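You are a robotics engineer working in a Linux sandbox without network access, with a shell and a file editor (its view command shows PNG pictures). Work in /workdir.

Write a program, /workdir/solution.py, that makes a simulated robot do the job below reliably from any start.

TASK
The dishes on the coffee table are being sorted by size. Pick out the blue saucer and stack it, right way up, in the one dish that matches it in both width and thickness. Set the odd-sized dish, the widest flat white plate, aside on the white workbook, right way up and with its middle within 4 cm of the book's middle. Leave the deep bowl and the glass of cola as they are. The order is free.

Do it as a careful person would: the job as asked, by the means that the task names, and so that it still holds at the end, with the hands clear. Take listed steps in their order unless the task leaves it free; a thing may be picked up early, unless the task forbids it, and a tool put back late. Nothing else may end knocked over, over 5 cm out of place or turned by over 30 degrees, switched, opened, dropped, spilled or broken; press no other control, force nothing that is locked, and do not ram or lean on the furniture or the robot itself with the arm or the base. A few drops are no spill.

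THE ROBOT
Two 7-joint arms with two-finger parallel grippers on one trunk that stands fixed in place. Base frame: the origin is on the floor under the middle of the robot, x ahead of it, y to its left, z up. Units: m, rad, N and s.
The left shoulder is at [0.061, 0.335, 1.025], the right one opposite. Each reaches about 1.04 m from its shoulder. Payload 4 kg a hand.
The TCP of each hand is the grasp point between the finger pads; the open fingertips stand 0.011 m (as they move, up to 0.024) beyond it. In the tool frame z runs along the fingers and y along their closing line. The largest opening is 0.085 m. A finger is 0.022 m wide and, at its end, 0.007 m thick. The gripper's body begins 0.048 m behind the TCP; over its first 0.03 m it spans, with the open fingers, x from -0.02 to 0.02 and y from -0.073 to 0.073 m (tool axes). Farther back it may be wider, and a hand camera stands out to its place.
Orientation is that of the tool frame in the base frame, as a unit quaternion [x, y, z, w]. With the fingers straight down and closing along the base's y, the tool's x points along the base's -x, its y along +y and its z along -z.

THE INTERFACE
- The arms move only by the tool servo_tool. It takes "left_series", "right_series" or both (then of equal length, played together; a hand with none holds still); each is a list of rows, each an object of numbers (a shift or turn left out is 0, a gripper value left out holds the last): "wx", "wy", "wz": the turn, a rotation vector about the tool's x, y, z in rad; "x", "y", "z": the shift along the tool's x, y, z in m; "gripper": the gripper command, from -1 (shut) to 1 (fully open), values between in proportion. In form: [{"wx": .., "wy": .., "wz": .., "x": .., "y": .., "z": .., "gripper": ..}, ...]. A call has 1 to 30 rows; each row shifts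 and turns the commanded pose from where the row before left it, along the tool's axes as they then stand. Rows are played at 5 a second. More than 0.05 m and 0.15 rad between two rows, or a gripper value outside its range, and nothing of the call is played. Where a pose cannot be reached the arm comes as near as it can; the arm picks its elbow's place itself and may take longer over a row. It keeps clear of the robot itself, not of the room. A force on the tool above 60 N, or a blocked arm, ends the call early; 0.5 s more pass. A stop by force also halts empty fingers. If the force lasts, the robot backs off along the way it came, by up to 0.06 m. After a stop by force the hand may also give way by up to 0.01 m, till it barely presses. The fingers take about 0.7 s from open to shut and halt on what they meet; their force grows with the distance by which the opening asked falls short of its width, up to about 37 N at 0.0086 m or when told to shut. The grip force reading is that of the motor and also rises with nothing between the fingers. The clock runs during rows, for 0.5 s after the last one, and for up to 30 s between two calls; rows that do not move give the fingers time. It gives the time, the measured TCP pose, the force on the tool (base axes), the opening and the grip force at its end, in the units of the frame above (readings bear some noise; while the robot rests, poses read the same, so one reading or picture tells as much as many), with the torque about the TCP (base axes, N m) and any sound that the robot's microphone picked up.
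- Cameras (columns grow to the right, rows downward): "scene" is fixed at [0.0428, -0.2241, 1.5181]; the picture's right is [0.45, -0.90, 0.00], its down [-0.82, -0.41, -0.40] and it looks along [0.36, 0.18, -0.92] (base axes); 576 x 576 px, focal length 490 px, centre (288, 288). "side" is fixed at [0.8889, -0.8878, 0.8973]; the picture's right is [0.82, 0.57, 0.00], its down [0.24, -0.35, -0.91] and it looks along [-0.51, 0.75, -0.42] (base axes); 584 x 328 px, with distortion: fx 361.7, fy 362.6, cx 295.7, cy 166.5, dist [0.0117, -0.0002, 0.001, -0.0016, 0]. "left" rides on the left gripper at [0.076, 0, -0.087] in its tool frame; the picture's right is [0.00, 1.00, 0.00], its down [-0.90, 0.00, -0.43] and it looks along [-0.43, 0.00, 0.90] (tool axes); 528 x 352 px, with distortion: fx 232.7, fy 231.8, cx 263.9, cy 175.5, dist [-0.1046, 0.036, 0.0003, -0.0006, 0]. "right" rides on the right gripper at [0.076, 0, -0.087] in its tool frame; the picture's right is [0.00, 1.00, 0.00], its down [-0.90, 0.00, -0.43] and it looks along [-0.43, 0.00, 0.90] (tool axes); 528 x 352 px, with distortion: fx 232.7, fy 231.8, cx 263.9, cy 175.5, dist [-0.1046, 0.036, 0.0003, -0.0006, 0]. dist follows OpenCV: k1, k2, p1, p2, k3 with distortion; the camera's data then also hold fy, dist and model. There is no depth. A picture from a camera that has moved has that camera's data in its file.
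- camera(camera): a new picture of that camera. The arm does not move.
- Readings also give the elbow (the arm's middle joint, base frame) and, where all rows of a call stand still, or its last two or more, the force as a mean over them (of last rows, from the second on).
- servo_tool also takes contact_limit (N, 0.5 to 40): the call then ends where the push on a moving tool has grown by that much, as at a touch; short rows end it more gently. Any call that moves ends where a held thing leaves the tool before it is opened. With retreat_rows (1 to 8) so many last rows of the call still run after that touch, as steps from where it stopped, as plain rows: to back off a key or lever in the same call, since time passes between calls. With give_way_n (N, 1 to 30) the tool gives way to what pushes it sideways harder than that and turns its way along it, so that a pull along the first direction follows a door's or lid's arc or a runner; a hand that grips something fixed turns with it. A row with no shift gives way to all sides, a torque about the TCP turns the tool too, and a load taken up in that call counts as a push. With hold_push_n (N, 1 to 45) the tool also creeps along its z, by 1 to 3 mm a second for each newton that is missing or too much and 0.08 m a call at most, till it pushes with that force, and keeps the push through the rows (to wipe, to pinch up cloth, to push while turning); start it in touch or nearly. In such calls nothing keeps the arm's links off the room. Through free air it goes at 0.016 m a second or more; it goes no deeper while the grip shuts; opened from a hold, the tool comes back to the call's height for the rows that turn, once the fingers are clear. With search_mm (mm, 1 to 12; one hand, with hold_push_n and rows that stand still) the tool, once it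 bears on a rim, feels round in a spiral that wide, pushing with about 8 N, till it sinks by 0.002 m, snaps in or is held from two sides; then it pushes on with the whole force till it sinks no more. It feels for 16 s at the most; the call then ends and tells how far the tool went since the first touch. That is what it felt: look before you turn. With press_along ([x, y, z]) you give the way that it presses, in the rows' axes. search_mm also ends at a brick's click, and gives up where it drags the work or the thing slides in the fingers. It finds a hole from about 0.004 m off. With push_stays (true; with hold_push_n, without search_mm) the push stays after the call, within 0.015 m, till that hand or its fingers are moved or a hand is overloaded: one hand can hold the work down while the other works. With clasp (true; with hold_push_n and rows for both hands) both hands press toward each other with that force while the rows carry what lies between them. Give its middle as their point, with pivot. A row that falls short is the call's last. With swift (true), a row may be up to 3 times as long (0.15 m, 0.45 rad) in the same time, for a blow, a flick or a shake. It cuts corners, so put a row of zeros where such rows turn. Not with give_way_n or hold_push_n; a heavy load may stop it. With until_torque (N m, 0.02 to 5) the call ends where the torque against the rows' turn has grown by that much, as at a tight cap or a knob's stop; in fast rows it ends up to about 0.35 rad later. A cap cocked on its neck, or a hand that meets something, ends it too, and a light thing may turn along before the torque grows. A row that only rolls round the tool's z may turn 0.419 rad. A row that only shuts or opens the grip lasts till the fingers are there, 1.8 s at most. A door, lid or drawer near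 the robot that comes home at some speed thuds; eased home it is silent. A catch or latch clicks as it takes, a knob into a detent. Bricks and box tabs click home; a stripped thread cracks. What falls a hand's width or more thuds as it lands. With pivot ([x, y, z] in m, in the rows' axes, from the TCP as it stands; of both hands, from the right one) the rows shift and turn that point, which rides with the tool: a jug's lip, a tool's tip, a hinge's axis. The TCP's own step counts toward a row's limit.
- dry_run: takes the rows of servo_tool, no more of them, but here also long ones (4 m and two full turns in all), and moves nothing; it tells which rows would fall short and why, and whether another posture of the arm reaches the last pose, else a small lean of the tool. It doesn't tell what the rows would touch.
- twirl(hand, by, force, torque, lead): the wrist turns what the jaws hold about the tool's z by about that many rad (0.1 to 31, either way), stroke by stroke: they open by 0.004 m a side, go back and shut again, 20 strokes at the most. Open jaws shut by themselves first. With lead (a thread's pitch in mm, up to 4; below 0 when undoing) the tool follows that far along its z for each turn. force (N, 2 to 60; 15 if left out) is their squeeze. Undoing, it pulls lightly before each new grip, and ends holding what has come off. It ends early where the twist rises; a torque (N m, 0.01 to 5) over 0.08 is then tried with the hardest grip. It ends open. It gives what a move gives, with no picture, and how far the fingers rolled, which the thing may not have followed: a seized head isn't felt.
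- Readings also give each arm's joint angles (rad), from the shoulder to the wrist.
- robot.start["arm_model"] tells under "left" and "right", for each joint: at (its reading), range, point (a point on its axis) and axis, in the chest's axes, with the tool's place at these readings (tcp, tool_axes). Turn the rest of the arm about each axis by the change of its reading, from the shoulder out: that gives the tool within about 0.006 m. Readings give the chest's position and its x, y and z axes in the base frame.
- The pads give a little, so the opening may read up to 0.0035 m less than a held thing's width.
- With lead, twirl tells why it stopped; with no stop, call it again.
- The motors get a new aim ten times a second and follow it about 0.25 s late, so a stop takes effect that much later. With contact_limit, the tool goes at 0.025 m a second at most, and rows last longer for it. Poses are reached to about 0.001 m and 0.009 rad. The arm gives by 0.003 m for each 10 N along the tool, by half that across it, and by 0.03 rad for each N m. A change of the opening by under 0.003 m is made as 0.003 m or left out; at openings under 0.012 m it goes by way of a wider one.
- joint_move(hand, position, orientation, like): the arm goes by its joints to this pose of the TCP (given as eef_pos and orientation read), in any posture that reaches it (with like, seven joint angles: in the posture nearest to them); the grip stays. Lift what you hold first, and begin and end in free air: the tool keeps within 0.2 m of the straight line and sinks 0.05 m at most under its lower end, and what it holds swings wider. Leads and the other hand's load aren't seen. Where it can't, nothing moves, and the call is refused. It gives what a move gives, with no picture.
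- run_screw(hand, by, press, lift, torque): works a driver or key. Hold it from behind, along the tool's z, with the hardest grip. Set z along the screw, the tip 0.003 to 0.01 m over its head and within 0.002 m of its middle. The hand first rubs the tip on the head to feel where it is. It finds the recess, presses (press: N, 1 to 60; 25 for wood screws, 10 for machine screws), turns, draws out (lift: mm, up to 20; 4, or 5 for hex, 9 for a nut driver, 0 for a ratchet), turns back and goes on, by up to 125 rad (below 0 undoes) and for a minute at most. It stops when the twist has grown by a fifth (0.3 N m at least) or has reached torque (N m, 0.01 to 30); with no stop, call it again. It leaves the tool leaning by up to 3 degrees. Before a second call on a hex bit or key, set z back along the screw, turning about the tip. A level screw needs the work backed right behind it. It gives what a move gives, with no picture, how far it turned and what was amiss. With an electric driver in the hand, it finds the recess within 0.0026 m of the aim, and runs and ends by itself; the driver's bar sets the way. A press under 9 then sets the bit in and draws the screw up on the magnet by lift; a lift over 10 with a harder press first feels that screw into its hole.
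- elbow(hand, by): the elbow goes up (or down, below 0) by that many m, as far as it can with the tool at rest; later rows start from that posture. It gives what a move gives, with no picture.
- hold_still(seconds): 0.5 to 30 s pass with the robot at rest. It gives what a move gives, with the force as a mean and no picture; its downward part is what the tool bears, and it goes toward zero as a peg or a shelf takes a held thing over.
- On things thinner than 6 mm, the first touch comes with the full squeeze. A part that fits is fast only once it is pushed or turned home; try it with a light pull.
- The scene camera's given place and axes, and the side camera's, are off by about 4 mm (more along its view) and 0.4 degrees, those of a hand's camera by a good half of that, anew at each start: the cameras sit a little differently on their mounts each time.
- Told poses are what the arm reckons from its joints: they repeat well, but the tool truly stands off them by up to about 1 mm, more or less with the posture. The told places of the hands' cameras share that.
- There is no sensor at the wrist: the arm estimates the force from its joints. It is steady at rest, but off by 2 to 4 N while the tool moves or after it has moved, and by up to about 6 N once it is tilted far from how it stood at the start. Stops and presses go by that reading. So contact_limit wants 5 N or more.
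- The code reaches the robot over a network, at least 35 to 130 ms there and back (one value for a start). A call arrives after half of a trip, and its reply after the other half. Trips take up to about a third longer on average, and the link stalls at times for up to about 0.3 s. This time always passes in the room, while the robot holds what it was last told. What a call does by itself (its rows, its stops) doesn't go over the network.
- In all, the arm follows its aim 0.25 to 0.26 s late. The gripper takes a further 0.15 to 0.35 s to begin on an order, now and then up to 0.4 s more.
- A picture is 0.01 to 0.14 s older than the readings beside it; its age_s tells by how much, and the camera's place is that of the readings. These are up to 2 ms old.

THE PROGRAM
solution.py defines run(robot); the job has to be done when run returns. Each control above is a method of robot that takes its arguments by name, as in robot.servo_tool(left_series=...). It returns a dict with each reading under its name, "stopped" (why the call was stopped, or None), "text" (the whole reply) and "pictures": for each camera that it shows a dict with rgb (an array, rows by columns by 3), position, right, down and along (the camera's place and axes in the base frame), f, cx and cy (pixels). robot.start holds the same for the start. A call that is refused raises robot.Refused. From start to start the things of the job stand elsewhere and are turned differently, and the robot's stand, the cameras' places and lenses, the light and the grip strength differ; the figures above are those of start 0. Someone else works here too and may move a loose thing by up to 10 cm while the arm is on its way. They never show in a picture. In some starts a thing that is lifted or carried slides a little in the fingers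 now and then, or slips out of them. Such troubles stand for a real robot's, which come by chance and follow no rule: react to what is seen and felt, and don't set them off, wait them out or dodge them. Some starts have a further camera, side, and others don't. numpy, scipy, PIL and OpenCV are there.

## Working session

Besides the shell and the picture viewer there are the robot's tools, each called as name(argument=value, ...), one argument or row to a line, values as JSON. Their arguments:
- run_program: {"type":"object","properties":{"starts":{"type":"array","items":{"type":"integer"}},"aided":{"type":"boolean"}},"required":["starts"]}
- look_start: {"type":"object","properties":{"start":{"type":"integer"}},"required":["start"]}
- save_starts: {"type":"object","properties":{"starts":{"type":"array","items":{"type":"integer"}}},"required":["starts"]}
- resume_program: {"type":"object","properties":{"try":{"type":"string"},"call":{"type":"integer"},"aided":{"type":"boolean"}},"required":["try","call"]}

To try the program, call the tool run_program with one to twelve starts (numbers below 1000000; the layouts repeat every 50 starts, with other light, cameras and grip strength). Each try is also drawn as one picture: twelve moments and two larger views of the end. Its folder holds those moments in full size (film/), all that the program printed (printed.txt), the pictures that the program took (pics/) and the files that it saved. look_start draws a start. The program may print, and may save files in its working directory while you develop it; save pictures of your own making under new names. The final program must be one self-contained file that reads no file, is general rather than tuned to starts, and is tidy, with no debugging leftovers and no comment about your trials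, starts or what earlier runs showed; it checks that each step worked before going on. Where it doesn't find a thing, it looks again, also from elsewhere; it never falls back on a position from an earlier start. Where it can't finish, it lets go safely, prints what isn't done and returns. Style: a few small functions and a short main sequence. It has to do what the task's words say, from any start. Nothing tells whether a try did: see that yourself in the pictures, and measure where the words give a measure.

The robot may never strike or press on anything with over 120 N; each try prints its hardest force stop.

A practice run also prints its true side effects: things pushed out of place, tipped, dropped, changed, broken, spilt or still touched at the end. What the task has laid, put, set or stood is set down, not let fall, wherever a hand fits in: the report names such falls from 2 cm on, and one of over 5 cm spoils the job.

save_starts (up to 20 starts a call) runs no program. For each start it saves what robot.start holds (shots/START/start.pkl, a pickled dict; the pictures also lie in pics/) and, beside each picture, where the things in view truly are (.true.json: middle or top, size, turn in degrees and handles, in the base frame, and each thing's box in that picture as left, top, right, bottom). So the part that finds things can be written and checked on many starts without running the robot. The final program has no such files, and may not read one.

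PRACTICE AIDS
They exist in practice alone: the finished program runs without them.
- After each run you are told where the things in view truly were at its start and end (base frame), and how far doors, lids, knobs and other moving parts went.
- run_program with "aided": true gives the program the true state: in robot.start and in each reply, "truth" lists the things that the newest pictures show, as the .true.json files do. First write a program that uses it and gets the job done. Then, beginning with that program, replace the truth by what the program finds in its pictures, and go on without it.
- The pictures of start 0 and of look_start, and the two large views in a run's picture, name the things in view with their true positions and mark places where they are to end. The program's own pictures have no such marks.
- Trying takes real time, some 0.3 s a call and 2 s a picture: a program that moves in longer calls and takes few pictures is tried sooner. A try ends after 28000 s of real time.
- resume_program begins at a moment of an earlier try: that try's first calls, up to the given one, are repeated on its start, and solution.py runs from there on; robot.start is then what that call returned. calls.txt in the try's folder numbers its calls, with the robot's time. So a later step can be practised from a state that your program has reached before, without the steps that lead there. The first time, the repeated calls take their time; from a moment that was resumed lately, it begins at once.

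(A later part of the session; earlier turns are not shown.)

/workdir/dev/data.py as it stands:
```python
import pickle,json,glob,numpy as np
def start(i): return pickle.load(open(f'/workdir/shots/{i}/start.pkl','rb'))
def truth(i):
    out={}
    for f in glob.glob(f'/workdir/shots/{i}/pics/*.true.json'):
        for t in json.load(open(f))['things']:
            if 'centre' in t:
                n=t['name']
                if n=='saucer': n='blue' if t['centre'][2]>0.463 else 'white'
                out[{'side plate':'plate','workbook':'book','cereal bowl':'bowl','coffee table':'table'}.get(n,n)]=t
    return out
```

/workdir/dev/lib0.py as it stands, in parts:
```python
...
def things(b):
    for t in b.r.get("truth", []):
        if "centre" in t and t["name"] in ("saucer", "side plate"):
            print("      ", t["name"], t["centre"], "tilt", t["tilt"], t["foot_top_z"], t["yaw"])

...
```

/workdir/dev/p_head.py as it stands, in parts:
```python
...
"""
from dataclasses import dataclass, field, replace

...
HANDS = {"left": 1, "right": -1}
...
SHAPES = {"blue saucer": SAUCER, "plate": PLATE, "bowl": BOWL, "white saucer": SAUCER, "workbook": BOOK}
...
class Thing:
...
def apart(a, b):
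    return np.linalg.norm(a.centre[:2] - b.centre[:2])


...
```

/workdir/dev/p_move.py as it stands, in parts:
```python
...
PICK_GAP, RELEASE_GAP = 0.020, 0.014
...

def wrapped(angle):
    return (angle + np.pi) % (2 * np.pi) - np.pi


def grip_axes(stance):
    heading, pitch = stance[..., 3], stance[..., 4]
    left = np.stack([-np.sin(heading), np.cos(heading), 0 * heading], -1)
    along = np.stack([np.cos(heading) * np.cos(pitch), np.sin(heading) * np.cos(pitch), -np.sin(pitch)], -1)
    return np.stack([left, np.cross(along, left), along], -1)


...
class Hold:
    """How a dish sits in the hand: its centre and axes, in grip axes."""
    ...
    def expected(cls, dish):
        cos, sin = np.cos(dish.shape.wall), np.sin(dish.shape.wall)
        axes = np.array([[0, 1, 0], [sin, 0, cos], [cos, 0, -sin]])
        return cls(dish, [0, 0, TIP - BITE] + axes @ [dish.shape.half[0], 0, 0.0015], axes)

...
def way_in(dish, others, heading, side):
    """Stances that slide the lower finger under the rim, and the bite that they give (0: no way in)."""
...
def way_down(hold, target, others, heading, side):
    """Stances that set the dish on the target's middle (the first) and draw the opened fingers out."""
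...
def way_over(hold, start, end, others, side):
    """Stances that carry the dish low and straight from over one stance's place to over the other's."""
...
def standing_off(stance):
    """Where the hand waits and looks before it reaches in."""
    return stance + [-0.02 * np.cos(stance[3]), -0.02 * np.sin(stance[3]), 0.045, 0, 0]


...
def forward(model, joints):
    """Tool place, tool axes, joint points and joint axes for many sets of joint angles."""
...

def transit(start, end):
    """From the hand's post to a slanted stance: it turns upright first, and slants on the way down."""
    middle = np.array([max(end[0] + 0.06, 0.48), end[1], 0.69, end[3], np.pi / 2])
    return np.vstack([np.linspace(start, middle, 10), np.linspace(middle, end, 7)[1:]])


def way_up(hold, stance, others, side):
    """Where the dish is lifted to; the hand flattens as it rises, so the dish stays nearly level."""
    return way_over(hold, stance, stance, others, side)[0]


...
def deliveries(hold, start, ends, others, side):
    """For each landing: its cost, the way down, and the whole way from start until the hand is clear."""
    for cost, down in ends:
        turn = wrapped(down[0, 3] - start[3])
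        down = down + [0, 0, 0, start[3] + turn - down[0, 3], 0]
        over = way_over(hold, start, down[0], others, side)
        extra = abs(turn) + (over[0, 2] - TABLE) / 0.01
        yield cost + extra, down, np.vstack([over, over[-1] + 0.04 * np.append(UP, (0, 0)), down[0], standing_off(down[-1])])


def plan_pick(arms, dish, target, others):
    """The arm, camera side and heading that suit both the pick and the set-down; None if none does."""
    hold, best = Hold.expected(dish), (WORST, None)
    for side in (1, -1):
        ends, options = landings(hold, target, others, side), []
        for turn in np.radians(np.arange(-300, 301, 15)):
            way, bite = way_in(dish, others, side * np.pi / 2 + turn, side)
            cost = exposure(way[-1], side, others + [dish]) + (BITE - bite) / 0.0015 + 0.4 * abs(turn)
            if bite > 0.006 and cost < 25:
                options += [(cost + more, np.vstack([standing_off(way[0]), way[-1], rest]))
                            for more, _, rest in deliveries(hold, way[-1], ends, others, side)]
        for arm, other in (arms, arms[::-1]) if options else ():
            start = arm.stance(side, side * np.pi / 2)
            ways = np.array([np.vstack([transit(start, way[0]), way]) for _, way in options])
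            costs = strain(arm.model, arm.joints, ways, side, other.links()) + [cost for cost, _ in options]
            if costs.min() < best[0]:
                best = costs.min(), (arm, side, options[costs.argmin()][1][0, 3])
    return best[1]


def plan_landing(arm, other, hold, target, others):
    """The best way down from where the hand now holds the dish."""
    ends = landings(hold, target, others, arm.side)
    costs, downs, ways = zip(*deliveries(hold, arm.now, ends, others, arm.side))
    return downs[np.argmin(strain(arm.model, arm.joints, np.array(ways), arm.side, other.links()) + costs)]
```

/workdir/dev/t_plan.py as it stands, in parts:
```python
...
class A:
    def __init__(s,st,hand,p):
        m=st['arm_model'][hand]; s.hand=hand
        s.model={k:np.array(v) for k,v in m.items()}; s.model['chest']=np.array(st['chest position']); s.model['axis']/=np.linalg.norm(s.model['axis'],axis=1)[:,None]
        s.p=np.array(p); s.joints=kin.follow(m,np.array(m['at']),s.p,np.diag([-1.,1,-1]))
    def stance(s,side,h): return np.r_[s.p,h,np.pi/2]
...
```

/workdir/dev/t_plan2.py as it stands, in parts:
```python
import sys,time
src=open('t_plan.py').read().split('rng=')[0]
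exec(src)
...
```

```bash
cd /workdir/dev; cat > p_arm.py <<'E'


# ---------------------------------------------------------------- the robot

FREE, LADEN, FINE = 0.04, 0.016, 0.004      # longest step of a row
GUARD = 12                                  # newtons of push that end a move close to the things


class Trouble(Exception):
    """A step did not work out."""


class Arm:
    def __init__(self, cell, hand):
        self.cell, self.hand, self.side, self.heading = cell, hand, 1, np.pi / 2
        self.model = {key: np.array(value, float) for key, value in cell.reading["arm_model"][hand].items()}
        self.model["axis"] /= np.linalg.norm(self.model["axis"], axis=1, keepdims=True)
        self.model["chest"] = np.array(cell.reading["chest position"])
        self.post = self.now

    def read(self, name):
        return np.array(self.cell.reading[f"{self.hand}_{name}"])

    @property
    def joints(self):
        return self.read("joint angles")

    @property
    def tool(self):
        return Rotation.from_quat(self.read("orientation")).as_matrix()

    @property
    def now(self):
        return self.stance(self.side, self.heading)

    @property
    def holding(self):
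        return 0.0012 < self.read("finger_gap") < 0.012

    def stance(self, side, near):
        left, along = side * self.tool[:, 0], self.tool[:, 2]
        heading = near + wrapped(np.arctan2(-left[0], left[1]) - near)
        pitch = np.arctan2(-along[2], along[:2] @ [np.cos(heading), np.sin(heading)])
        return np.append(self.read("eef_pos"), (heading, pitch))

    def links(self):
        tcp, tool, points, _ = forward(self.model, self.joints[None])
        return np.vstack([links(tcp, tool, points)[0], tcp])

    def play(self, rows, **options):
        self.cell.reading = self.cell.robot.servo_tool(**{f"{self.hand}_series": rows}, **options)
        return not self.cell.reading["stopped"]

    def grip(self, gap):
        self.play([{"gripper": gap / 0.0425 - 1}])

    def reaches(self, way, step, **options):
        """Moves through the stances; tells whether it got to the last one."""
        stances = []
        for start, end in zip([self.now, *way], way):
            length = max(np.linalg.norm((end - start)[:3]), np.linalg.norm((end - start)[3:]) / 3.3)
            stances += list(np.linspace(start, end, int(length / step) + 2)[1:])
        for first in range(0, len(stances), 20):
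            place, tool, rows = self.read("eef_pos"), self.tool, []
            if first and np.linalg.norm(stances[first - 1][:3] - place) > 0.008:
                return False
            for stance in stances[first:first + 20]:
                aim = grip_axes(stance) * [self.side, self.side, 1]
                row = np.append((stance[:3] - place) @ tool, Rotation.from_matrix(tool.T @ aim).as_rotvec())
                rows.append(dict(zip(("x", "y", "z", "wx", "wy", "wz"), row.tolist())))
                place, tool, self.heading = stance[:3], aim, stance[3]
            if not self.play(rows, **options):
                return False
        return np.allclose(self.now, way[-1], rtol=0, atol=[0.008, 0.008, 0.008, 0.1, 0.1])

    def follow(self, way, step, **options):
        if not self.reaches(way, step, **options):
            raise Trouble(f"the {self.hand} hand did not get there: {self.cell.reading['stopped'] or 'out of reach'}")

    def go_to_post(self):
        """Backs out along the fingers, then rises and turns to look down on the table."""
        post = np.append(self.post[:3], (self.side * np.pi / 2, np.pi / 2))
        if self.now[4] < 1.3:
            self.reaches([standing_off(self.now)], LADEN)
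            self.reaches(transit(post, self.now)[::-1][1:], FREE)
        else:
            self.reaches([np.append(self.now[:2], (post[2], *self.now[3:])), post], FREE)
E
python - <<'E'
s=open('/workdir/dev/p_move.py').read()
s=s.replace("turn = (down[0, 3] - start[3] + np.pi) % (2 * np.pi) - np.pi","turn = wrapped(down[0, 3] - start[3])")
s=s.replace("def grip_axes(stance):",'''def wrapped(angle):
    return (angle + np.pi) % (2 * np.pi) - np.pi


def grip_axes(stance):''')
open('/workdir/dev/p_move.py','w').write(s)
E
cat > a_task.py <<'E'


import pickle
NAMES={'side plate':'plate','workbook':'workbook','cereal bowl':'bowl'}
def true_things(r):
    out={}; k=0
    for t in r.get('truth',[]):
        if 'centre' not in t: continue
        n=NAMES.get(t['name'])
        if t['name']=='saucer': n=('blue saucer','white saucer')[k]; k+=1
        if n: out[n]=t
    return out

class Cell:
    def __init__(self, robot):
        self.robot, self.reading = robot, robot.start
        self.arms=[Arm(self,h) for h in HANDS]
        self.things={}; self.n=0
        self.read_truth()
    def read_truth(self,tag=''):
        T=true_things(self.reading)
        if 'white saucer' not in T: T.pop('blue saucer',None)
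        msg=''
        for n,t in T.items():
            th=Thing(n,np.array(t['centre'])+[0,0,SHAPES[n].height/2],yaw=np.radians(t['yaw']) if n=='workbook' else 0)
            if n in self.things and np.linalg.norm(th.centre-self.things[n].centre)>0.002: msg+=f" {n}->{np.round(t['centre'],3)} tilt {t.get('tilt')}"
            self.things[n]=th
        print(f"{self.reading['time']:6.1f} {tag}{msg}")
    def look(self,tag,cams=('scene','left','right')):
        pics={}
        for c in cams:
            self.reading=self.robot.camera(camera=c); pics[c]=self.reading['pictures'][c]
        pickle.dump(dict(tag=tag,pics=pics,reading={k:v for k,v in self.reading.items() if k!='pictures'}),open(f'look{self.n:02d}.pkl','wb')); self.n+=1
        self.read_truth(tag)
    def other(self,arm): return self.arms[arm is self.arms[0]]
    def others(self,name): return [t for n,t in self.things.items() if n!=name]

def transfer(cell,name,goal):
    plan=plan_pick(cell.arms,cell.things[name],cell.things[goal],cell.others(name))
    if plan is None: raise Trouble('no plan')
    arm,side,heading=plan
    print('plan',name,arm.hand,side,round(np.degrees(heading)))
    arm.side,arm.heading=side,side*np.pi/2
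    try:
        way,bite=way_in(cell.things[name],cell.others(name),heading,side)
        arm.grip(PICK_GAP)
        arm.follow(transit(arm.now,standing_off(way[0]))[1:],FREE)
        cell.look('standoff '+arm.hand)
        way,bite=way_in(cell.things[name],cell.others(name),heading,side)
        if np.linalg.norm(standing_off(way[0])[:3]-arm.now[:3])>0.02: raise Trouble('moved')
        arm.follow(way[:1],0.008); cell.read_truth('down')
        ok=arm.reaches(way[1:],FINE,contact_limit=GUARD); cell.read_truth(f'in {ok} bite {bite:.3f} err {(arm.now-way[-1]).round(4)}')
        arm.grip(0); cell.read_truth(f"shut gap {arm.read('finger_gap')} {arm.read('gripper_force')}")
        if not arm.holding: raise Trouble('empty')
        hold=Hold.expected(cell.things[name])
        arm.follow([way_up(hold,arm.now,cell.others(name),side)],0.006)
        cell.look('lifted '+arm.hand)
        def inhand(): print('   inhand',((cell.things[name].centre-arm.now[:3])@grip_axes(arm.now)-hold.centre).round(4),arm.read('finger_gap'))
        inhand()
        down=plan_landing(arm,cell.other(arm),hold,cell.things[goal],cell.others(name))
        arm.follow(way_over(hold,arm.now,down[0],cell.others(name),side),LADEN)
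        for _ in range(3):
            cell.look('hover '+arm.hand); inhand()
            down=way_down(hold,cell.things[goal],cell.others(name),down[0,3],side)
            if np.linalg.norm(down[0,:2]-arm.now[:2])<0.01: break
            arm.follow(way_over(hold,arm.now,down[0],cell.others(name),side)[[0,-1]],LADEN)
        ok=arm.reaches(down[:1],FINE,contact_limit=GUARD); cell.read_truth(f'set {ok} err {(arm.now-down[0]).round(4)}')
        arm.grip(RELEASE_GAP); cell.read_truth('open')
        arm.reaches(down[1:],FINE); cell.read_truth('out')
    except Trouble as e:
        print('TROUBLE',e); cell.look('trouble '+arm.hand)
        if arm.holding: print('still holding')
    arm.go_to_post(); arm.grip(0); print('empty gap',arm.read('finger_gap'),arm.joints)

def run(robot):
    cell=Cell(robot)
    cell.look('start')
    p=cell.things['plate'].centre
    for arm in cell.arms:
        arm.post=np.array([np.clip(p[0],.42,.6),HANDS[arm.hand]*.33+.6*p[1],.85]); arm.go_to_post(); arm.grip(0)
    for _ in range(6):
        cell.look('survey'); T=cell.things
        if apart(T['blue saucer'],T['white saucer'])>0.01: transfer(cell,'blue saucer','white saucer')
        elif apart(T['plate'],T['workbook'])>0.03: transfer(cell,'plate','workbook')
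        else: break
    print('END',round(apart(T['blue saucer'],T['white saucer']),4),T['blue saucer'].centre[2],round(apart(T['plate'],T['workbook']),4))
E
cat p_head.py p_move.py p_arm.py a_task.py > ../solution.py; python -c "import ast;ast.parse(open('/workdir/solution.py').read())"
```

```text
(no output)
```

run_program(
  starts=[0,1],
  aided=true,
)

```text
start 0: the program crashed; ended at 0 s after 3 calls; force stops 0; side effects: none; picture: runs/008_start0/film.png
truly, at the start (base frame, m): saucer middle [0.45, -0.008, 0.466], turned -90.0 degrees; saucer top [0.392, 0.26, 0.456], turned 121.0 degrees; side plate middle [0.45, -0.008, 0.46], turned -90.0 degrees; workbook middle [0.475, -0.356, 0.457], turned -26.0 degrees; cereal bowl middle [0.67, 0.152, 0.484], turned -90.0 degrees; saucer middle [0.392, 0.26, 0.46], turned 121.0 degrees; coffee table middle [0.538, 0.002, 0.225], turned -92.0 degrees; glass middle [0.711, 0.393, 0.515], turned -90.0 degrees
truly, at the end (base frame, m): saucer middle [0.45, -0.008, 0.466], turned -90.0 degrees; saucer top [0.392, 0.26, 0.456], turned 121.0 degrees; side plate middle [0.45, -0.008, 0.46], turned -90.0 degrees; workbook middle [0.475, -0.356, 0.457], turned -26.0 degrees; cereal bowl middle [0.67, 0.152, 0.484], turned -90.0 degrees; saucer middle [0.392, 0.26, 0.46], turned 121.0 degrees; coffee table middle [0.538, 0.002, 0.225], turned -92.0 degrees; glass middle [0.711, 0.393, 0.515], turned -90.0 degrees
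   0.0 
Traceback (most recent call last):
  File "solution.py", line 464, in run
    cell.look('start')
    ~~~~~~~~~^^^^^^^^^
  File "solution.py", line 421, in look
    self.read_truth(tag)
    ~~~~~~~~~~~~~~~^^^^^
  File "solution.py", line 415, in read_truth
    print(f"{self.reading['time']:6.1f} {tag}{msg}")
             ~~~~~~~~~~~~^^^^^^^^
KeyError: 'time'

start 1: the program crashed; ended at 0 s after 3 calls; force stops 0; side effects: none; picture: runs/008_start1/film.png
truly, at the start (base frame, m): saucer middle [0.561, 0.02, 0.466], turned -90.0 degrees; saucer top [0.519, 0.236, 0.456], turned -54.0 degrees; side plate middle [0.561, 0.02, 0.46], turned -90.0 degrees; workbook middle [0.731, -0.342, 0.457], turned 177.0 degrees; saucer middle [0.519, 0.236, 0.46], turned -54.0 degrees; cereal bowl middle [0.781, 0.18, 0.484], turned -90.0 degrees; coffee table middle [0.649, 0.03, 0.225], turned -92.0 degrees; glass middle [0.822, 0.421, 0.515], turned -90.0 degrees
truly, at the end (base frame, m): saucer middle [0.561, 0.02, 0.466], turned -90.0 degrees; saucer top [0.519, 0.236, 0.456], turned -54.0 degrees; side plate middle [0.561, 0.02, 0.46], turned -90.0 degrees; workbook middle [0.731, -0.342, 0.457], turned 177.0 degrees; saucer middle [0.519, 0.236, 0.46], turned -54.0 degrees; cereal bowl middle [0.781, 0.18, 0.484], turned -90.0 degrees; coffee table middle [0.649, 0.03, 0.225], turned -92.0 degrees; glass middle [0.822, 0.421, 0.515], turned -90.0 degrees
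   0.0 
Traceback (most recent call last):
  File "solution.py", line 464, in run
    cell.look('start')
    ~~~~~~~~~^^^^^^^^^
  File "solution.py", line 421, in look
    self.read_truth(tag)
    ~~~~~~~~~~~~~~~^^^^^
  File "solution.py", line 415, in read_truth
    print(f"{self.reading['time']:6.1f} {tag}{msg}")
             ~~~~~~~~~~~~^^^^^^^^
KeyError: 'time'
```

```bash
cd /workdir/dev; sed -i "s/self.reading=self.robot.camera(camera=c); pics/self.reading={**self.reading,**self.robot.camera(camera=c)}; pics/" a_task.py; cat p_head.py p_move.py p_arm.py a_task.py > ../solution.py
```

```text
(no output)
```

run_program(
  starts=[0,1],
  aided=true,
)

```text
start 0: the program ran to its end; ended at 99 s after 66 calls; force stops 0; side effects: none; picture: runs/009_start0/film.png
truly, at the start (base frame, m): saucer middle [0.45, -0.008, 0.466], turned -90.0 degrees; saucer top [0.392, 0.26, 0.456], turned 121.0 degrees; side plate middle [0.45, -0.008, 0.46], turned -90.0 degrees; workbook middle [0.475, -0.356, 0.457], turned -26.0 degrees; cereal bowl middle [0.67, 0.152, 0.484], turned -90.0 degrees; saucer middle [0.392, 0.26, 0.46], turned 121.0 degrees; coffee table middle [0.538, 0.002, 0.225], turned -92.0 degrees; glass middle [0.711, 0.393, 0.515], turned -90.0 degrees
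truly, at the end (base frame, m): saucer middle [0.393, 0.256, 0.466], turned -76.0 degrees; saucer top [0.392, 0.26, 0.456], turned 122.0 degrees; side plate middle [0.477, -0.358, 0.474], turned -104.0 degrees; workbook middle [0.475, -0.356, 0.457], turned -26.0 degrees; saucer middle [0.392, 0.26, 0.46], turned 122.0 degrees; glass middle [0.711, 0.393, 0.515], turned -90.0 degrees
   0.0 
   0.0 start
   7.7 survey
plan blue saucer right 1 75
  15.1 standoff right
  17.3 down
  23.8 in True bite 0.020 err [-0.0002 -0.0005 -0.0002 -0.0034  0.0031] blue saucer->[0.453 0.    0.466] tilt 0
  25.1 shut gap 0.0096 36.7 blue saucer->[0.455 0.004 0.468] tilt 4
  28.5 lifted right blue saucer->[0.454 0.004 0.498] tilt 14
   inhand [ 0.      0.0002 -0.0038] 0.0031
  36.0 hover right blue saucer->[0.393 0.259 0.515] tilt 12
   inhand [-0.0005  0.0011 -0.0039] 0.0031
  38.9 set True err [ 0.0008 -0.0006  0.0001  0.0002  0.0014] blue saucer->[0.393 0.259 0.473] tilt 10
  40.1 open blue saucer->[0.393 0.258 0.47 ] tilt 7
  43.5 out blue saucer->[0.393 0.256 0.466] tilt 0
empty gap 0.0 [-0.621  0.653 -0.901  1.96   0.681  0.862  2.494]
  53.4 survey
plan plate left -1 -75
  60.4 standoff left
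  62.5 down
  69.0 in True bite 0.020 err [ 0.0001 -0.0001  0.0001 -0.0059  0.0008] plate->[ 0.453 -0.016  0.46 ] tilt 0
  70.2 shut gap 0.0083 36.8 plate->[ 0.454 -0.02   0.462] tilt 3
  73.6 lifted left plate->[ 0.456 -0.024  0.485] tilt 10
   inhand [ 0.002  -0.0025  0.0006] 0.0065
  81.5 hover left plate->[ 0.476 -0.358  0.509] tilt 7
   inhand [ 0.0011  0.0001 -0.0005] 0.0044
  84.4 set True err [ 0.      0.0011  0.0007  0.     -0.0157] plate->[ 0.477 -0.358  0.476] tilt 2
  85.5 open plate->[ 0.477 -0.358  0.474] tilt 0
  88.7 out
empty gap 0.0 [ 0.593  0.565  0.826  1.995  2.578 -0.827  0.552]
  99.0 survey
END 0.0041 0.47600000000000003 0.0028

start 1: the program ran to its end; ended at 92 s after 64 calls; force stops 0; side effects: none; picture: runs/009_start1/film.png
truly, at the start (base frame, m): saucer middle [0.561, 0.02, 0.466], turned -90.0 degrees; saucer top [0.519, 0.236, 0.456], turned -54.0 degrees; side plate middle [0.561, 0.02, 0.46], turned -90.0 degrees; workbook middle [0.731, -0.342, 0.457], turned 177.0 degrees; saucer middle [0.519, 0.236, 0.46], turned -54.0 degrees; cereal bowl middle [0.781, 0.18, 0.484], turned -90.0 degrees; coffee table middle [0.649, 0.03, 0.225], turned -92.0 degrees; glass middle [0.822, 0.421, 0.515], turned -90.0 degrees
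truly, at the end (base frame, m): saucer middle [0.516, 0.234, 0.466], turned -88.0 degrees; saucer top [0.519, 0.236, 0.456], turned -53.0 degrees; side plate middle [0.73, -0.344, 0.474], turned -91.0 degrees; workbook middle [0.731, -0.342, 0.457], turned 177.0 degrees; coffee table middle [0.649, 0.03, 0.225], turned -92.0 degrees
   0.0 
   0.0 start
   7.0 survey
plan blue saucer right 1 60
  14.6 standoff right
  16.8 down
  23.3 in True bite 0.020 err [ 0.0007  0.0003 -0.0004  0.0016 -0.0036] blue saucer->[0.566 0.027 0.466] tilt 0
  24.5 shut gap 0.0092 27.9 blue saucer->[0.568 0.031 0.468] tilt 4
  27.8 lifted right blue saucer->[0.568 0.032 0.499] tilt 14
   inhand [ 0.0002 -0.0002 -0.0038] 0.0028
  31.9 hover right blue saucer->[0.518 0.234 0.515] tilt 13
   inhand [ 0.0008 -0.0003 -0.0045] 0.0028
  35.1 set True err [-0.0005  0.0003  0.0004  0.0028 -0.0047] blue saucer->[0.518 0.236 0.473] tilt 10
  36.7 open blue saucer->[0.517 0.235 0.47 ] tilt 7
  40.7 out blue saucer->[0.516 0.234 0.466] tilt 0
empty gap 0.0 [-0.195  0.698 -0.36   1.576  0.29   0.925  2.885]
  50.5 survey
plan plate left -1 -45
  58.1 standoff left
  60.3 down
  66.8 in True bite 0.020 err [ 0.0002  0.0006 -0.0001 -0.     -0.0043] plate->[0.566 0.014 0.46 ] tilt 0
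  68.0 shut gap 0.0088 27.7 plate->[0.569 0.011 0.462] tilt 2
  71.3 lifted left plate->[0.57  0.009 0.49 ] tilt 9
   inhand [-0.002  -0.0009 -0.0025] 0.0044
  79.1 hover left plate->[ 0.729 -0.343  0.508] tilt 8
   inhand [-0.0019 -0.0008 -0.0021] 0.0044
  82.1 set True err [ 0.0006  0.0002  0.0004  0.0072 -0.0135] plate->[ 0.73  -0.344  0.476] tilt 2
  83.2 open plate->[ 0.73  -0.344  0.474] tilt 0
  86.4 out
empty gap 0.0 [ 0.75   1.658  0.3    0.051 -0.316  1.14   1.628]
  92.0 survey
END 0.0036 0.47600000000000003 0.0022
```

```bash
cd /workdir/dev; python - <<'E'
s=open('p_move.py').read()
old=s[s.index("def transit(start, end):"):s.index("def way_up(")]
new='''def transit(start, end, shoulder):
    """From the hand's post to a slanted stance: it turns upright first, and slants on the way down."""
    out = np.array([max(end[0] + 0.06, 0.48), end[1]]) - shoulder[:2]
    out *= min(1, 0.64 / np.linalg.norm(out))
    middle = np.append(shoulder[:2] + out, (0.69, end[3], np.pi / 2))
    return np.vstack([np.linspace(start, middle, 10), np.linspace(middle, end, 7)[1:]])


'''
s=s.replace(old,new).replace("transit(start, way[0])","transit(start, way[0], arm.shoulder)")
open('p_move.py','w').write(s)
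s=open('p_arm.py').read()
s=s.replace('''        self.post = self.now
''','''        self.shoulder, self.post = self.model["point"][1], self.now
''').replace("transit(post, self.now)","transit(post, self.now, self.shoulder)")
open('p_arm.py','w').write(s)
s=open('a_task.py').read()
s=s.replace("standing_off(way[0]))[1:]","standing_off(way[0]),arm.shoulder)[1:]")
s=s.replace("import pickle\n","import pickle,builtins\ndef print(*a):\n    builtins.print(*a,file=open('log.txt','a'))\n    if a[0] in ('END','TROUBLE'): builtins.print(*a)\n")
s=s.replace("print('empty gap',arm.read('finger_gap'),arm.joints)","print('post',arm.now.round(2),arm.joints)")
open('a_task.py','w').write(s)
for f in ('t_plan.py',):
    s=open(f).read().replace("s.p=np.array(p);","s.shoulder=s.model['point'][1]; s.p=np.array(p);"); open(f,'w').write(s)
E
cat p_head.py p_move.py p_arm.py a_task.py > ../solution.py
```

```text
(no output)
```

run_program(
  starts=[2,3,4,5,6,7,8,9],
  aided=true,
)

```text
start 2: the program ran to its end; ended at 118 s after 70 calls; force stops 0; side effects: none; picture: runs/010_start2/film.png
truly, at the start (base frame, m): saucer middle [0.5, 0.087, 0.466], turned -90.0 degrees; saucer top [0.577, 0.486, 0.456], turned -94.0 degrees; side plate middle [0.5, 0.087, 0.46], turned -90.0 degrees; workbook middle [0.578, -0.257, 0.457], turned -152.0 degrees; saucer middle [0.577, 0.486, 0.46], turned -94.0 degrees; glass middle [0.761, 0.488, 0.515], turned -90.0 degrees; cereal bowl middle [0.72, 0.247, 0.484], turned -90.0 degrees; coffee table middle [0.588, 0.097, 0.225], turned -92.0 degrees
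truly, at the end (base frame, m): saucer middle [0.575, 0.485, 0.466], turned -71.0 degrees; saucer top [0.577, 0.486, 0.456], turned -94.0 degrees; side plate middle [0.58, -0.259, 0.474], turned -90.0 degrees; workbook middle [0.578, -0.257, 0.457], turned -152.0 degrees; saucer middle [0.577, 0.486, 0.46], turned -94.0 degrees; glass middle [0.761, 0.488, 0.515], turned -90.0 degrees
END 0.0022 0.47600000000000003 0.0028

start 3: the program ran to its end; ended at 102 s after 66 calls; force stops 0; side effects: none; picture: runs/010_start3/film.png
truly, at the start (base frame, m): saucer middle [0.377, -0.03, 0.466], turned -90.0 degrees; saucer top [0.349, 0.307, 0.456], turned 149.0 degrees; side plate middle [0.377, -0.03, 0.46], turned -90.0 degrees; workbook middle [0.543, -0.367, 0.457], turned 120.0 degrees; cereal bowl middle [0.597, 0.13, 0.484], turned -90.0 degrees; glass middle [0.638, 0.371, 0.515], turned -90.0 degrees; saucer middle [0.349, 0.307, 0.46], turned 149.0 degrees; coffee table middle [0.465, -0.02, 0.225], turned -92.0 degrees
truly, at the end (base frame, m): saucer middle [0.35, 0.304, 0.466], turned -93.0 degrees; saucer top [0.349, 0.307, 0.456], turned 149.0 degrees; side plate middle [0.545, -0.368, 0.474], turned -87.0 degrees; workbook middle [0.543, -0.367, 0.457], turned 120.0 degrees; saucer middle [0.349, 0.307, 0.46], turned 149.0 degrees; glass middle [0.638, 0.371, 0.515], turned -90.0 degrees; cereal bowl middle [0.597, 0.13, 0.484], turned -90.0 degrees
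END 0.0032 0.47600000000000003 0.0022

start 4: the program ran to its end; ended at 110 s after 67 calls; force stops 0; side effects: none; picture: runs/010_start4/film.png
truly, at the start (base frame, m): saucer middle [0.5, 0.199, 0.466], turned -90.0 degrees; saucer top [0.464, 0.578, 0.456], turned 126.0 degrees; side plate middle [0.5, 0.199, 0.46], turned -90.0 degrees; workbook middle [0.665, -0.131, 0.457], turned 76.0 degrees; saucer middle [0.464, 0.578, 0.46], turned 126.0 degrees; cereal bowl middle [0.72, 0.359, 0.484], turned -90.0 degrees; glass middle [0.761, 0.6, 0.515], turned -90.0 degrees; coffee table middle [0.588, 0.209, 0.225], turned -92.0 degrees
truly, at the end (base frame, m): saucer middle [0.465, 0.574, 0.466], turned -62.0 degrees; saucer top [0.464, 0.578, 0.456], turned 126.0 degrees; side plate middle [0.665, -0.133, 0.474], turned -75.0 degrees; workbook middle [0.665, -0.131, 0.457], turned 76.0 degrees; coffee table middle [0.588, 0.209, 0.225], turned -92.0 degrees; cereal bowl middle [0.72, 0.359, 0.484], turned -90.0 degrees
END 0.0041 0.47600000000000003 0.002

start 5: the program ran to its end; ended at 104 s after 67 calls; force stops 0; side effects: none; picture: runs/010_start5/film.png
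truly, at the start (base frame, m): saucer middle [0.561, -0.03, 0.466], turned -90.0 degrees; saucer top [0.586, 0.364, 0.456], turned -179.0 degrees; side plate middle [0.561, -0.03, 0.46], turned -90.0 degrees; workbook middle [0.665, -0.328, 0.457], turned 68.0 degrees; saucer middle [0.586, 0.364, 0.46], turned -179.0 degrees; cereal bowl middle [0.781, 0.13, 0.484], turned -90.0 degrees; coffee table middle [0.649, -0.02, 0.225], turned -92.0 degrees; glass middle [0.822, 0.371, 0.515], turned -90.0 degrees
truly, at the end (base frame, m): saucer middle [0.583, 0.362, 0.466], turned -88.0 degrees; saucer top [0.586, 0.364, 0.456], turned -179.0 degrees; side plate middle [0.665, -0.328, 0.474], turned -90.0 degrees; workbook middle [0.665, -0.328, 0.457], turned 68.0 degrees; saucer middle [0.586, 0.364, 0.46], turned -179.0 degrees; glass middle [0.822, 0.371, 0.515], turned -90.0 degrees
END 0.0036 0.47600000000000003 0.0

start 6: the program ran to its end; ended at 106 s after 67 calls; force stops 0; side effects: none; picture: runs/010_start6/film.png
truly, at the start (base frame, m): saucer middle [0.55, 0.134, 0.466], turned -90.0 degrees; saucer top [0.521, 0.514, 0.456], turned 155.0 degrees; side plate middle [0.55, 0.134, 0.46], turned -90.0 degrees; workbook middle [0.671, -0.195, 0.457], turned -169.0 degrees; saucer middle [0.521, 0.514, 0.46], turned 155.0 degrees; coffee table middle [0.638, 0.144, 0.225], turned -92.0 degrees; cereal bowl middle [0.77, 0.294, 0.484], turned -90.0 degrees
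truly, at the end (base frame, m): saucer middle [0.521, 0.511, 0.466], turned -60.0 degrees; saucer top [0.521, 0.513, 0.456], turned 155.0 degrees; side plate middle [0.671, -0.196, 0.474], turned -76.0 degrees; workbook middle [0.671, -0.195, 0.457], turned -169.0 degrees; coffee table middle [0.638, 0.144, 0.225], turned -92.0 degrees; cereal bowl middle [0.77, 0.294, 0.484], turned -90.0 degrees
END 0.002 0.47600000000000003 0.001

start 7: the program ran to its end; ended at 103 s after 66 calls; force stops 0; side effects: none; picture: runs/010_start7/film.png
truly, at the start (base frame, m): saucer middle [0.49, -0.03, 0.466], turned -90.0 degrees; saucer top [0.49, 0.307, 0.456], turned 158.0 degrees; side plate middle [0.49, -0.03, 0.46], turned -90.0 degrees; workbook middle [0.633, -0.36, 0.457], turned -5.0 degrees; saucer middle [0.49, 0.307, 0.46], turned 158.0 degrees; coffee table middle [0.578, -0.02, 0.225], turned -92.0 degrees; cereal bowl middle [0.71, 0.13, 0.484], turned -90.0 degrees; glass middle [0.751, 0.371, 0.515], turned -90.0 degrees
truly, at the end (base frame, m): saucer middle [0.49, 0.301, 0.466], turned -77.0 degrees; saucer top [0.49, 0.307, 0.456], turned 157.0 degrees; side plate middle [0.632, -0.36, 0.474], turned -90.0 degrees; workbook middle [0.633, -0.36, 0.457], turned -5.0 degrees; saucer middle [0.49, 0.307, 0.46], turned 157.0 degrees; glass middle [0.751, 0.371, 0.515], turned -90.0 degrees
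END 0.006 0.47600000000000003 0.001

start 8: the program ran to its end; ended at 107 s after 66 calls; force stops 0; side effects: none; picture: runs/010_start8/film.png
truly, at the start (base frame, m): saucer middle [0.55, -0.093, 0.466], turned -90.0 degrees; saucer top [0.555, 0.33, 0.456], turned 4.0 degrees; side plate middle [0.55, -0.093, 0.46], turned -90.0 degrees; workbook middle [0.579, -0.42, 0.457], turned -176.0 degrees; saucer middle [0.555, 0.33, 0.46], turned 4.0 degrees; glass middle [0.811, 0.308, 0.515], turned -90.0 degrees; cereal bowl middle [0.77, 0.067, 0.484], turned -90.0 degrees; coffee table middle [0.638, -0.083, 0.225], turned -92.0 degrees
truly, at the end (base frame, m): saucer middle [0.554, 0.333, 0.466], turned -59.0 degrees; saucer top [0.555, 0.33, 0.456], turned 4.0 degrees; side plate middle [0.58, -0.421, 0.474], turned -90.0 degrees; workbook middle [0.579, -0.42, 0.457], turned -176.0 degrees; saucer middle [0.555, 0.33, 0.46], turned 4.0 degrees; glass middle [0.811, 0.308, 0.515], turned -90.0 degrees
END 0.0032 0.47600000000000003 0.0014

start 9: the program ran to its end; ended at 98 s after 65 calls; force stops 0; side effects: none; picture: runs/010_start9/film.png
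truly, at the start (base frame, m): saucer middle [0.557, -0.08, 0.466], turned -90.0 degrees; saucer top [0.567, 0.137, 0.456], turned -38.0 degrees; side plate middle [0.557, -0.08, 0.46], turned -90.0 degrees; workbook middle [0.582, -0.384, 0.457], turned 161.0 degrees; saucer middle [0.567, 0.137, 0.46], turned -38.0 degrees; cereal bowl middle [0.777, 0.08, 0.484], turned -90.0 degrees; coffee table middle [0.645, -0.07, 0.225], turned -92.0 degrees
truly, at the end (base frame, m): saucer middle [0.565, 0.137, 0.466], turned -89.0 degrees; saucer top [0.567, 0.137, 0.456], turned -38.0 degrees; side plate middle [0.583, -0.386, 0.474], turned -92.0 degrees; workbook middle [0.582, -0.384, 0.457], turned 161.0 degrees; saucer middle [0.567, 0.137, 0.46], turned -38.0 degrees; glass middle [0.818, 0.321, 0.515], turned -90.0 degrees
END 0.002 0.47600000000000003 0.0022
```

```bash
cd /workdir/runs; for i in 2 3 4 5 6 7 8 9; do echo == $i; grep -E "plan|standoff .* .*>|inhand|post|False|survey .*>" 010_start$i/log.txt | cut -c1-150; done; ls 010_start2; du -sh 010_start2; df -h . | tail -1
```

```text
== 2
plan blue saucer left -1 -315
   inhand [-0.0001 -0.0329  0.0016] 0.0032
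   inhand [ 0.0007 -0.0011  0.0004] 0.0024
post [ 0.5   0.38  0.85 -1.57  1.57] [ 0.059  0.557  0.26   1.817 -0.192  0.789 -2.84 ]
plan plate left 1 -60
   inhand [ 0.0005  0.0008 -0.0032] 0.0041
   inhand [ 0.001   0.0022 -0.0008] 0.0041
post [0.5  0.38 0.85 1.57 1.57] [ 0.461  0.693  0.897  1.826 -0.653  0.953 -2.417]
== 3
plan blue saucer right 1 90
   inhand [-0.0003  0.0004 -0.0032] 0.0031
   inhand [ 0.0006  0.0007 -0.0031] 0.0031
post [ 0.42 -0.35  0.85  1.57  1.58] [-0.4    0.463 -0.468  2.059  0.332  0.689  2.861]
plan plate left -1 -75
   inhand [ 0.0014 -0.0006 -0.0012] 0.0043
   inhand [ 0.0018 -0.0002 -0.0011] 0.0039
post [ 0.42  0.31  0.85 -1.58  1.57] [-0.307  0.469 -0.476  2.056  0.332  0.689  2.768]
== 4
plan blue saucer left -1 -300
   inhand [ 0.0003 -0.0004 -0.004 ] 0.0027
   inhand [ 0.0004  0.0008 -0.004 ] 0.0027
post [ 0.5   0.45  0.85 -1.58  1.57] [ 0.054  0.609  0.483  1.773 -0.361  0.852 -2.536]
plan plate left -1 -90
   inhand [-0.0002  0.0013 -0.003 ] 0.0048
   inhand [-0.001   0.0004 -0.0016] 0.0048
post [ 0.63  0.04  0.66 -1.31  1.4 ] [ 0.892  1.468  1.232  1.234 -1.532  1.304 -3.063]
== 5
plan blue saucer left 1 45
   inhand [ 0.0011  0.0003 -0.0046] 0.0032
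   inhand [ 0.0007  0.0004 -0.004 ] 0.0032
post [0.56 0.31 0.85 1.57 1.57] [ 0.628  0.873  1.063  1.621  2.316 -1.152  0.642]
plan plate left -1 -60
   inhand [-0.0008 -0.0011 -0.0028] 0.004
   inhand [-0.0002 -0.0011 -0.003 ] 0.004
post [ 0.56  0.31  0.85 -1.58  1.57] [ 0.471  0.742  0.724  1.614  2.58  -0.998  0.44 ]
== 6
plan blue saucer left -1 -315
   inhand [ 0.0013 -0.0013 -0.0043] 0.0032
   inhand [ 0.0006 -0.0018 -0.0038] 0.0032
post [ 0.55  0.41  0.85 -1.57  1.57] [ 0.185  0.696  0.564  1.628 -0.436  0.944 -2.606]
plan plate left -1 -90
   inhand [ 0.      0.0005 -0.0007] 0.0047
   inhand [-0.      0.0006 -0.0012] 0.0047
post [ 0.61 -0.    0.66 -1.33  1.34] [ 0.974  1.497  1.255  1.272 -1.644  1.297 -3.058]
== 7
plan blue saucer right 1 60
   inhand [-0.      0.0003 -0.0049] 0.0027
   inhand [ 0.0002  0.0013 -0.0048] 0.0027
post [ 0.49 -0.35  0.85  1.57  1.57] [-0.375  0.595 -0.485  1.831  0.368  0.806  2.845]
plan plate left -1 -60
   inhand [-0.0009 -0.0001 -0.0041] 0.004
   inhand [ 0.0003 -0.0011 -0.0026] 0.004
post [ 0.49  0.31  0.85 -1.57  1.58] [-0.195  0.56  -0.346  1.841  0.265  0.784  2.85 ]
== 8
plan blue saucer right 1 60
   inhand [ 0.0027 -0.0002 -0.0042] 0.0029
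   inhand [ 0.0032 -0.0049  0.0103] 0.0012
post [ 0.55 -0.38  0.85  1.57  1.58] [ 0.274  0.698  0.616  1.642  2.676 -0.955  0.508]
plan plate left -1 -60
   inhand [-0.0004  0.0004 -0.0029] 0.0041
   inhand [-0.0003  0.0008 -0.0028] 0.0041
post [ 0.55  0.27  0.85 -1.57  1.57] [-0.035  0.661 -0.236  1.614  0.188  0.89   2.869]
== 9
plan blue saucer right 1 60
   inhand [ 0.0011  0.0001 -0.0052] 0.0028
   inhand [ 0.0016 -0.0002  0.0001] 0.0077
post [ 0.56 -0.38  0.85  1.57  1.58] [-0.365  0.7   -0.438  1.595  0.358  0.92   2.941]
plan plate left -1 -45
   inhand [-0.0018  0.0007 -0.0023] 0.0043
   inhand [-0.0004  0.0015 -0.0015] 0.004
post [ 0.56  0.28  0.85 -1.57  1.57] [-0.045  0.674 -0.225  1.587  0.178  0.902  2.901]
calls.txt
film
film.png
log.txt
look00.pkl
look01.pkl
look02.pkl
look03.pkl
look04.pkl
look05.pkl
look06.pkl
look07.pkl
look08.pkl
look09.pkl
pics
printed.txt
solution.py
34M	010_start2
/dev/vda        252G  1.9G   80G   3% /
```

View /workdir/runs/010_start4/film.png

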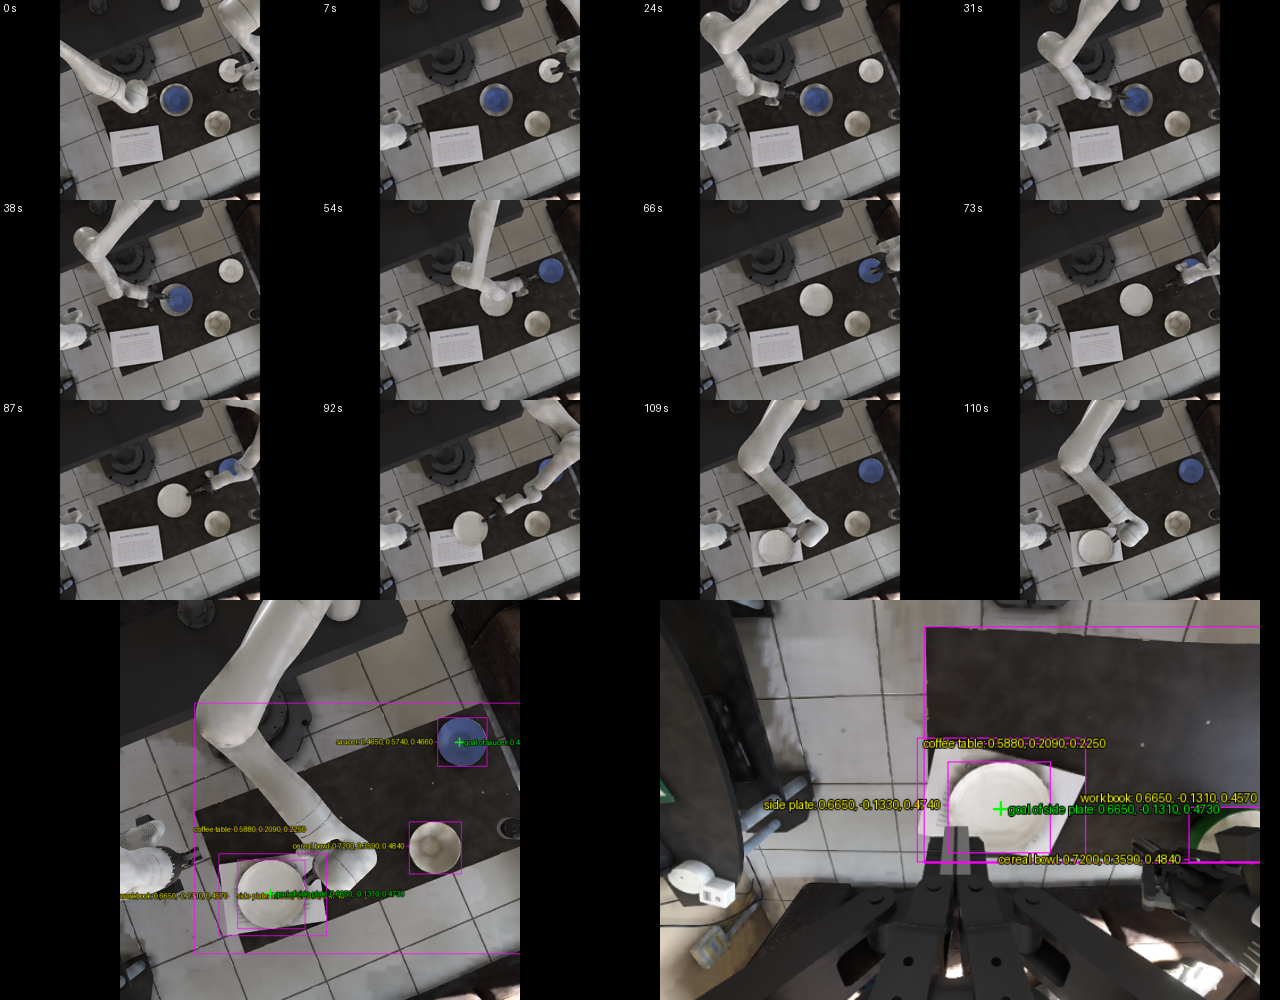

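```bash
cd /workdir/runs; for i in 2 8 9; do echo == $i; sed -n 1,16p 010_start$i/log.txt | cut -c1-190; done; sed -n 1,200p 010_start4/calls.txt | cut -c1-160 | tail -32
```

```text
== 2
   0.0 
   0.0 start
   8.7 survey
plan blue saucer left -1 -315
  22.6 standoff left
  24.8 down
  31.4 in True bite 0.020 err [-0.0004  0.0004 -0.0002  0.0011 -0.0053]
  32.5 shut gap 0.0092 43.4
  35.9 lifted left
   inhand [-0.0001 -0.0329  0.0016] 0.0032
  43.5 hover left blue saucer->[0.577 0.489 0.512] tilt 12
   inhand [ 0.0007 -0.0011  0.0004] 0.0024
  46.7 set True err [ 0.0006 -0.0009 -0.0006  0.0014 -0.0033] blue saucer->[0.579 0.488 0.472] tilt 8
  48.2 open blue saucer->[0.578 0.488 0.469] tilt 5
  52.1 out blue saucer->[0.575 0.485 0.466] tilt 0
post [ 0.5   0.38  0.85 -1.57  1.57] [ 0.059  0.557  0.26   1.817 -0.192  0.789 -2.84 ]
== 8
   0.0 
   0.0 start
   7.9 survey
plan blue saucer right 1 60
  15.2 standoff right
  17.7 down
  24.3 in True bite 0.020 err [ 0.0002  0.0006 -0.0002 -0.0073 -0.0002] blue saucer->[ 0.554 -0.085  0.466] tilt 0
  25.7 shut gap 0.0091 35.9 blue saucer->[ 0.556 -0.082  0.468] tilt 4
  29.1 lifted right blue saucer->[ 0.555 -0.081  0.498] tilt 14
   inhand [ 0.0027 -0.0002 -0.0042] 0.0029
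  37.2 hover right blue saucer->[0.552 0.339 0.503] tilt 16
   inhand [ 0.0032 -0.0049  0.0103] 0.0012
  40.6 set True err [ 0.0002 -0.0015  0.0006  0.0047 -0.0031] blue saucer->[0.554 0.34  0.472] tilt 5
  41.8 open blue saucer->[0.554 0.338 0.469] tilt 3
  45.9 out blue saucer->[0.554 0.333 0.466] tilt 0
post [ 0.55 -0.38  0.85  1.57  1.58] [ 0.274  0.698  0.616  1.642  2.676 -0.955  0.508]
== 9
   0.0 
   0.0 start
   8.0 survey
plan blue saucer right 1 60
  15.1 standoff right
  17.4 down
  24.0 in True bite 0.020 err [ 0.0001 -0.0007 -0.0001 -0.0022 -0.0014] blue saucer->[ 0.56  -0.074  0.466] tilt 0
  25.2 shut gap 0.0087 39.5 blue saucer->[ 0.563 -0.069  0.469] tilt 5
  28.5 lifted right blue saucer->[ 0.562 -0.069  0.498] tilt 14
   inhand [ 0.0011  0.0001 -0.0052] 0.0028
  32.5 hover right blue saucer->[0.567 0.14  0.511] tilt 13
   inhand [ 0.0016 -0.0002  0.0001] 0.0077
  35.5 set True err [-0.0002  0.0002 -0.0009 -0.0015 -0.0019] blue saucer->[0.567 0.14  0.472] tilt 9
  36.6 open blue saucer->[0.566 0.138 0.469] tilt 6
  40.0 out blue saucer->[0.565 0.137 0.466] tilt 0
post [ 0.56 -0.38  0.85  1.57  1.58] [-0.365  0.7   -0.438  1.595  0.358  0.92   2.941]
36 64.7 s servo_tool
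37 66.0 s servo_tool
38 66.2 s camera
39 66.3 s camera
40 66.5 s camera
41 69.6 s servo_tool
42 73.2 s servo_tool
43 73.4 s camera
44 73.5 s camera
45 73.7 s camera
46 75.8 s servo_tool
47 80.4 s servo_tool
48 82.4 s servo_tool
49 83.7 s servo_tool
50 87.1 s servo_tool
51 87.3 s camera
52 87.5 s camera
53 87.6 s camera
54 92.3 s servo_tool
55 95.3 s servo_tool
56 95.5 s camera
57 95.6 s camera
58 95.9 s camera
59 98.7 s servo_tool
60 99.9 s servo_tool
61 103.2 s servo_tool
62 104.7 s servo_tool
63 108.2 s servo_tool
64 109.5 s servo_tool
65 109.6 s camera
66 109.7 s camera
67 109.9 s camera
```

```bash
cd /workdir/dev; python - <<'E'
s=open('p_arm.py').read()
old=s[s.index("    def go_to_post(self):"):]
new='''    def go_to_post(self):
        """Backs out, then rises and turns to look down on the table."""
        post = np.append(self.post[:3], (self.side * np.pi / 2, np.pi / 2))
        if self.now[4] < 1.3:
            self.reaches([standing_off(self.now)], LADEN)
            way = transit(post, self.now, self.shoulder)[::-1][1:]
        else:
            way = [np.append(self.now[:2], (post[2], *self.now[3:])), post]
        if not self.reaches(way, FREE):
            self.reaches([np.append(self.now[:2], (post[2], *self.now[3:]))], FREE)
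            if self.now[2] > 0.74:
                with suppress(self.cell.robot.Refused):
                    self.cell.reading = self.cell.robot.joint_move(
                        hand=self.hand, position=post[:3].tolist(), orientation=[0, 1, 0, 0],
                        like=self.model["at"].tolist())
        self.heading = post[3]
'''
s=s.replace(old,new).replace("0.0012 < self.read","0.0004 < self.read")
open('p_arm.py','w').write(s)
s=open('p_head.py').read()
s=s.replace("from dataclasses import","from contextlib import suppress\nfrom dataclasses import")
open('p_head.py','w').write(s)
s=open('a_task.py').read()
s=s.replace("        if t['name']=='saucer': n=('blue saucer','white saucer')[k]; k+=1\n","        if t['name']=='saucer': n=('blue saucer','white saucer')[k]; k+=1\n")
s=s.replace("        if 'white saucer' not in T: T.pop('blue saucer',None)\n","""        if 'white saucer' not in T and 'blue saucer' in T:
            t=T.pop('blue saucer')
            if 'white saucer' in self.things and abs(t['centre'][2]-.46)>0.002: T['blue saucer']=t
""")
open('a_task.py','w').write(s)
E
cat p_head.py p_move.py p_arm.py a_task.py > ../solution.py
```

```text
(no output)
```

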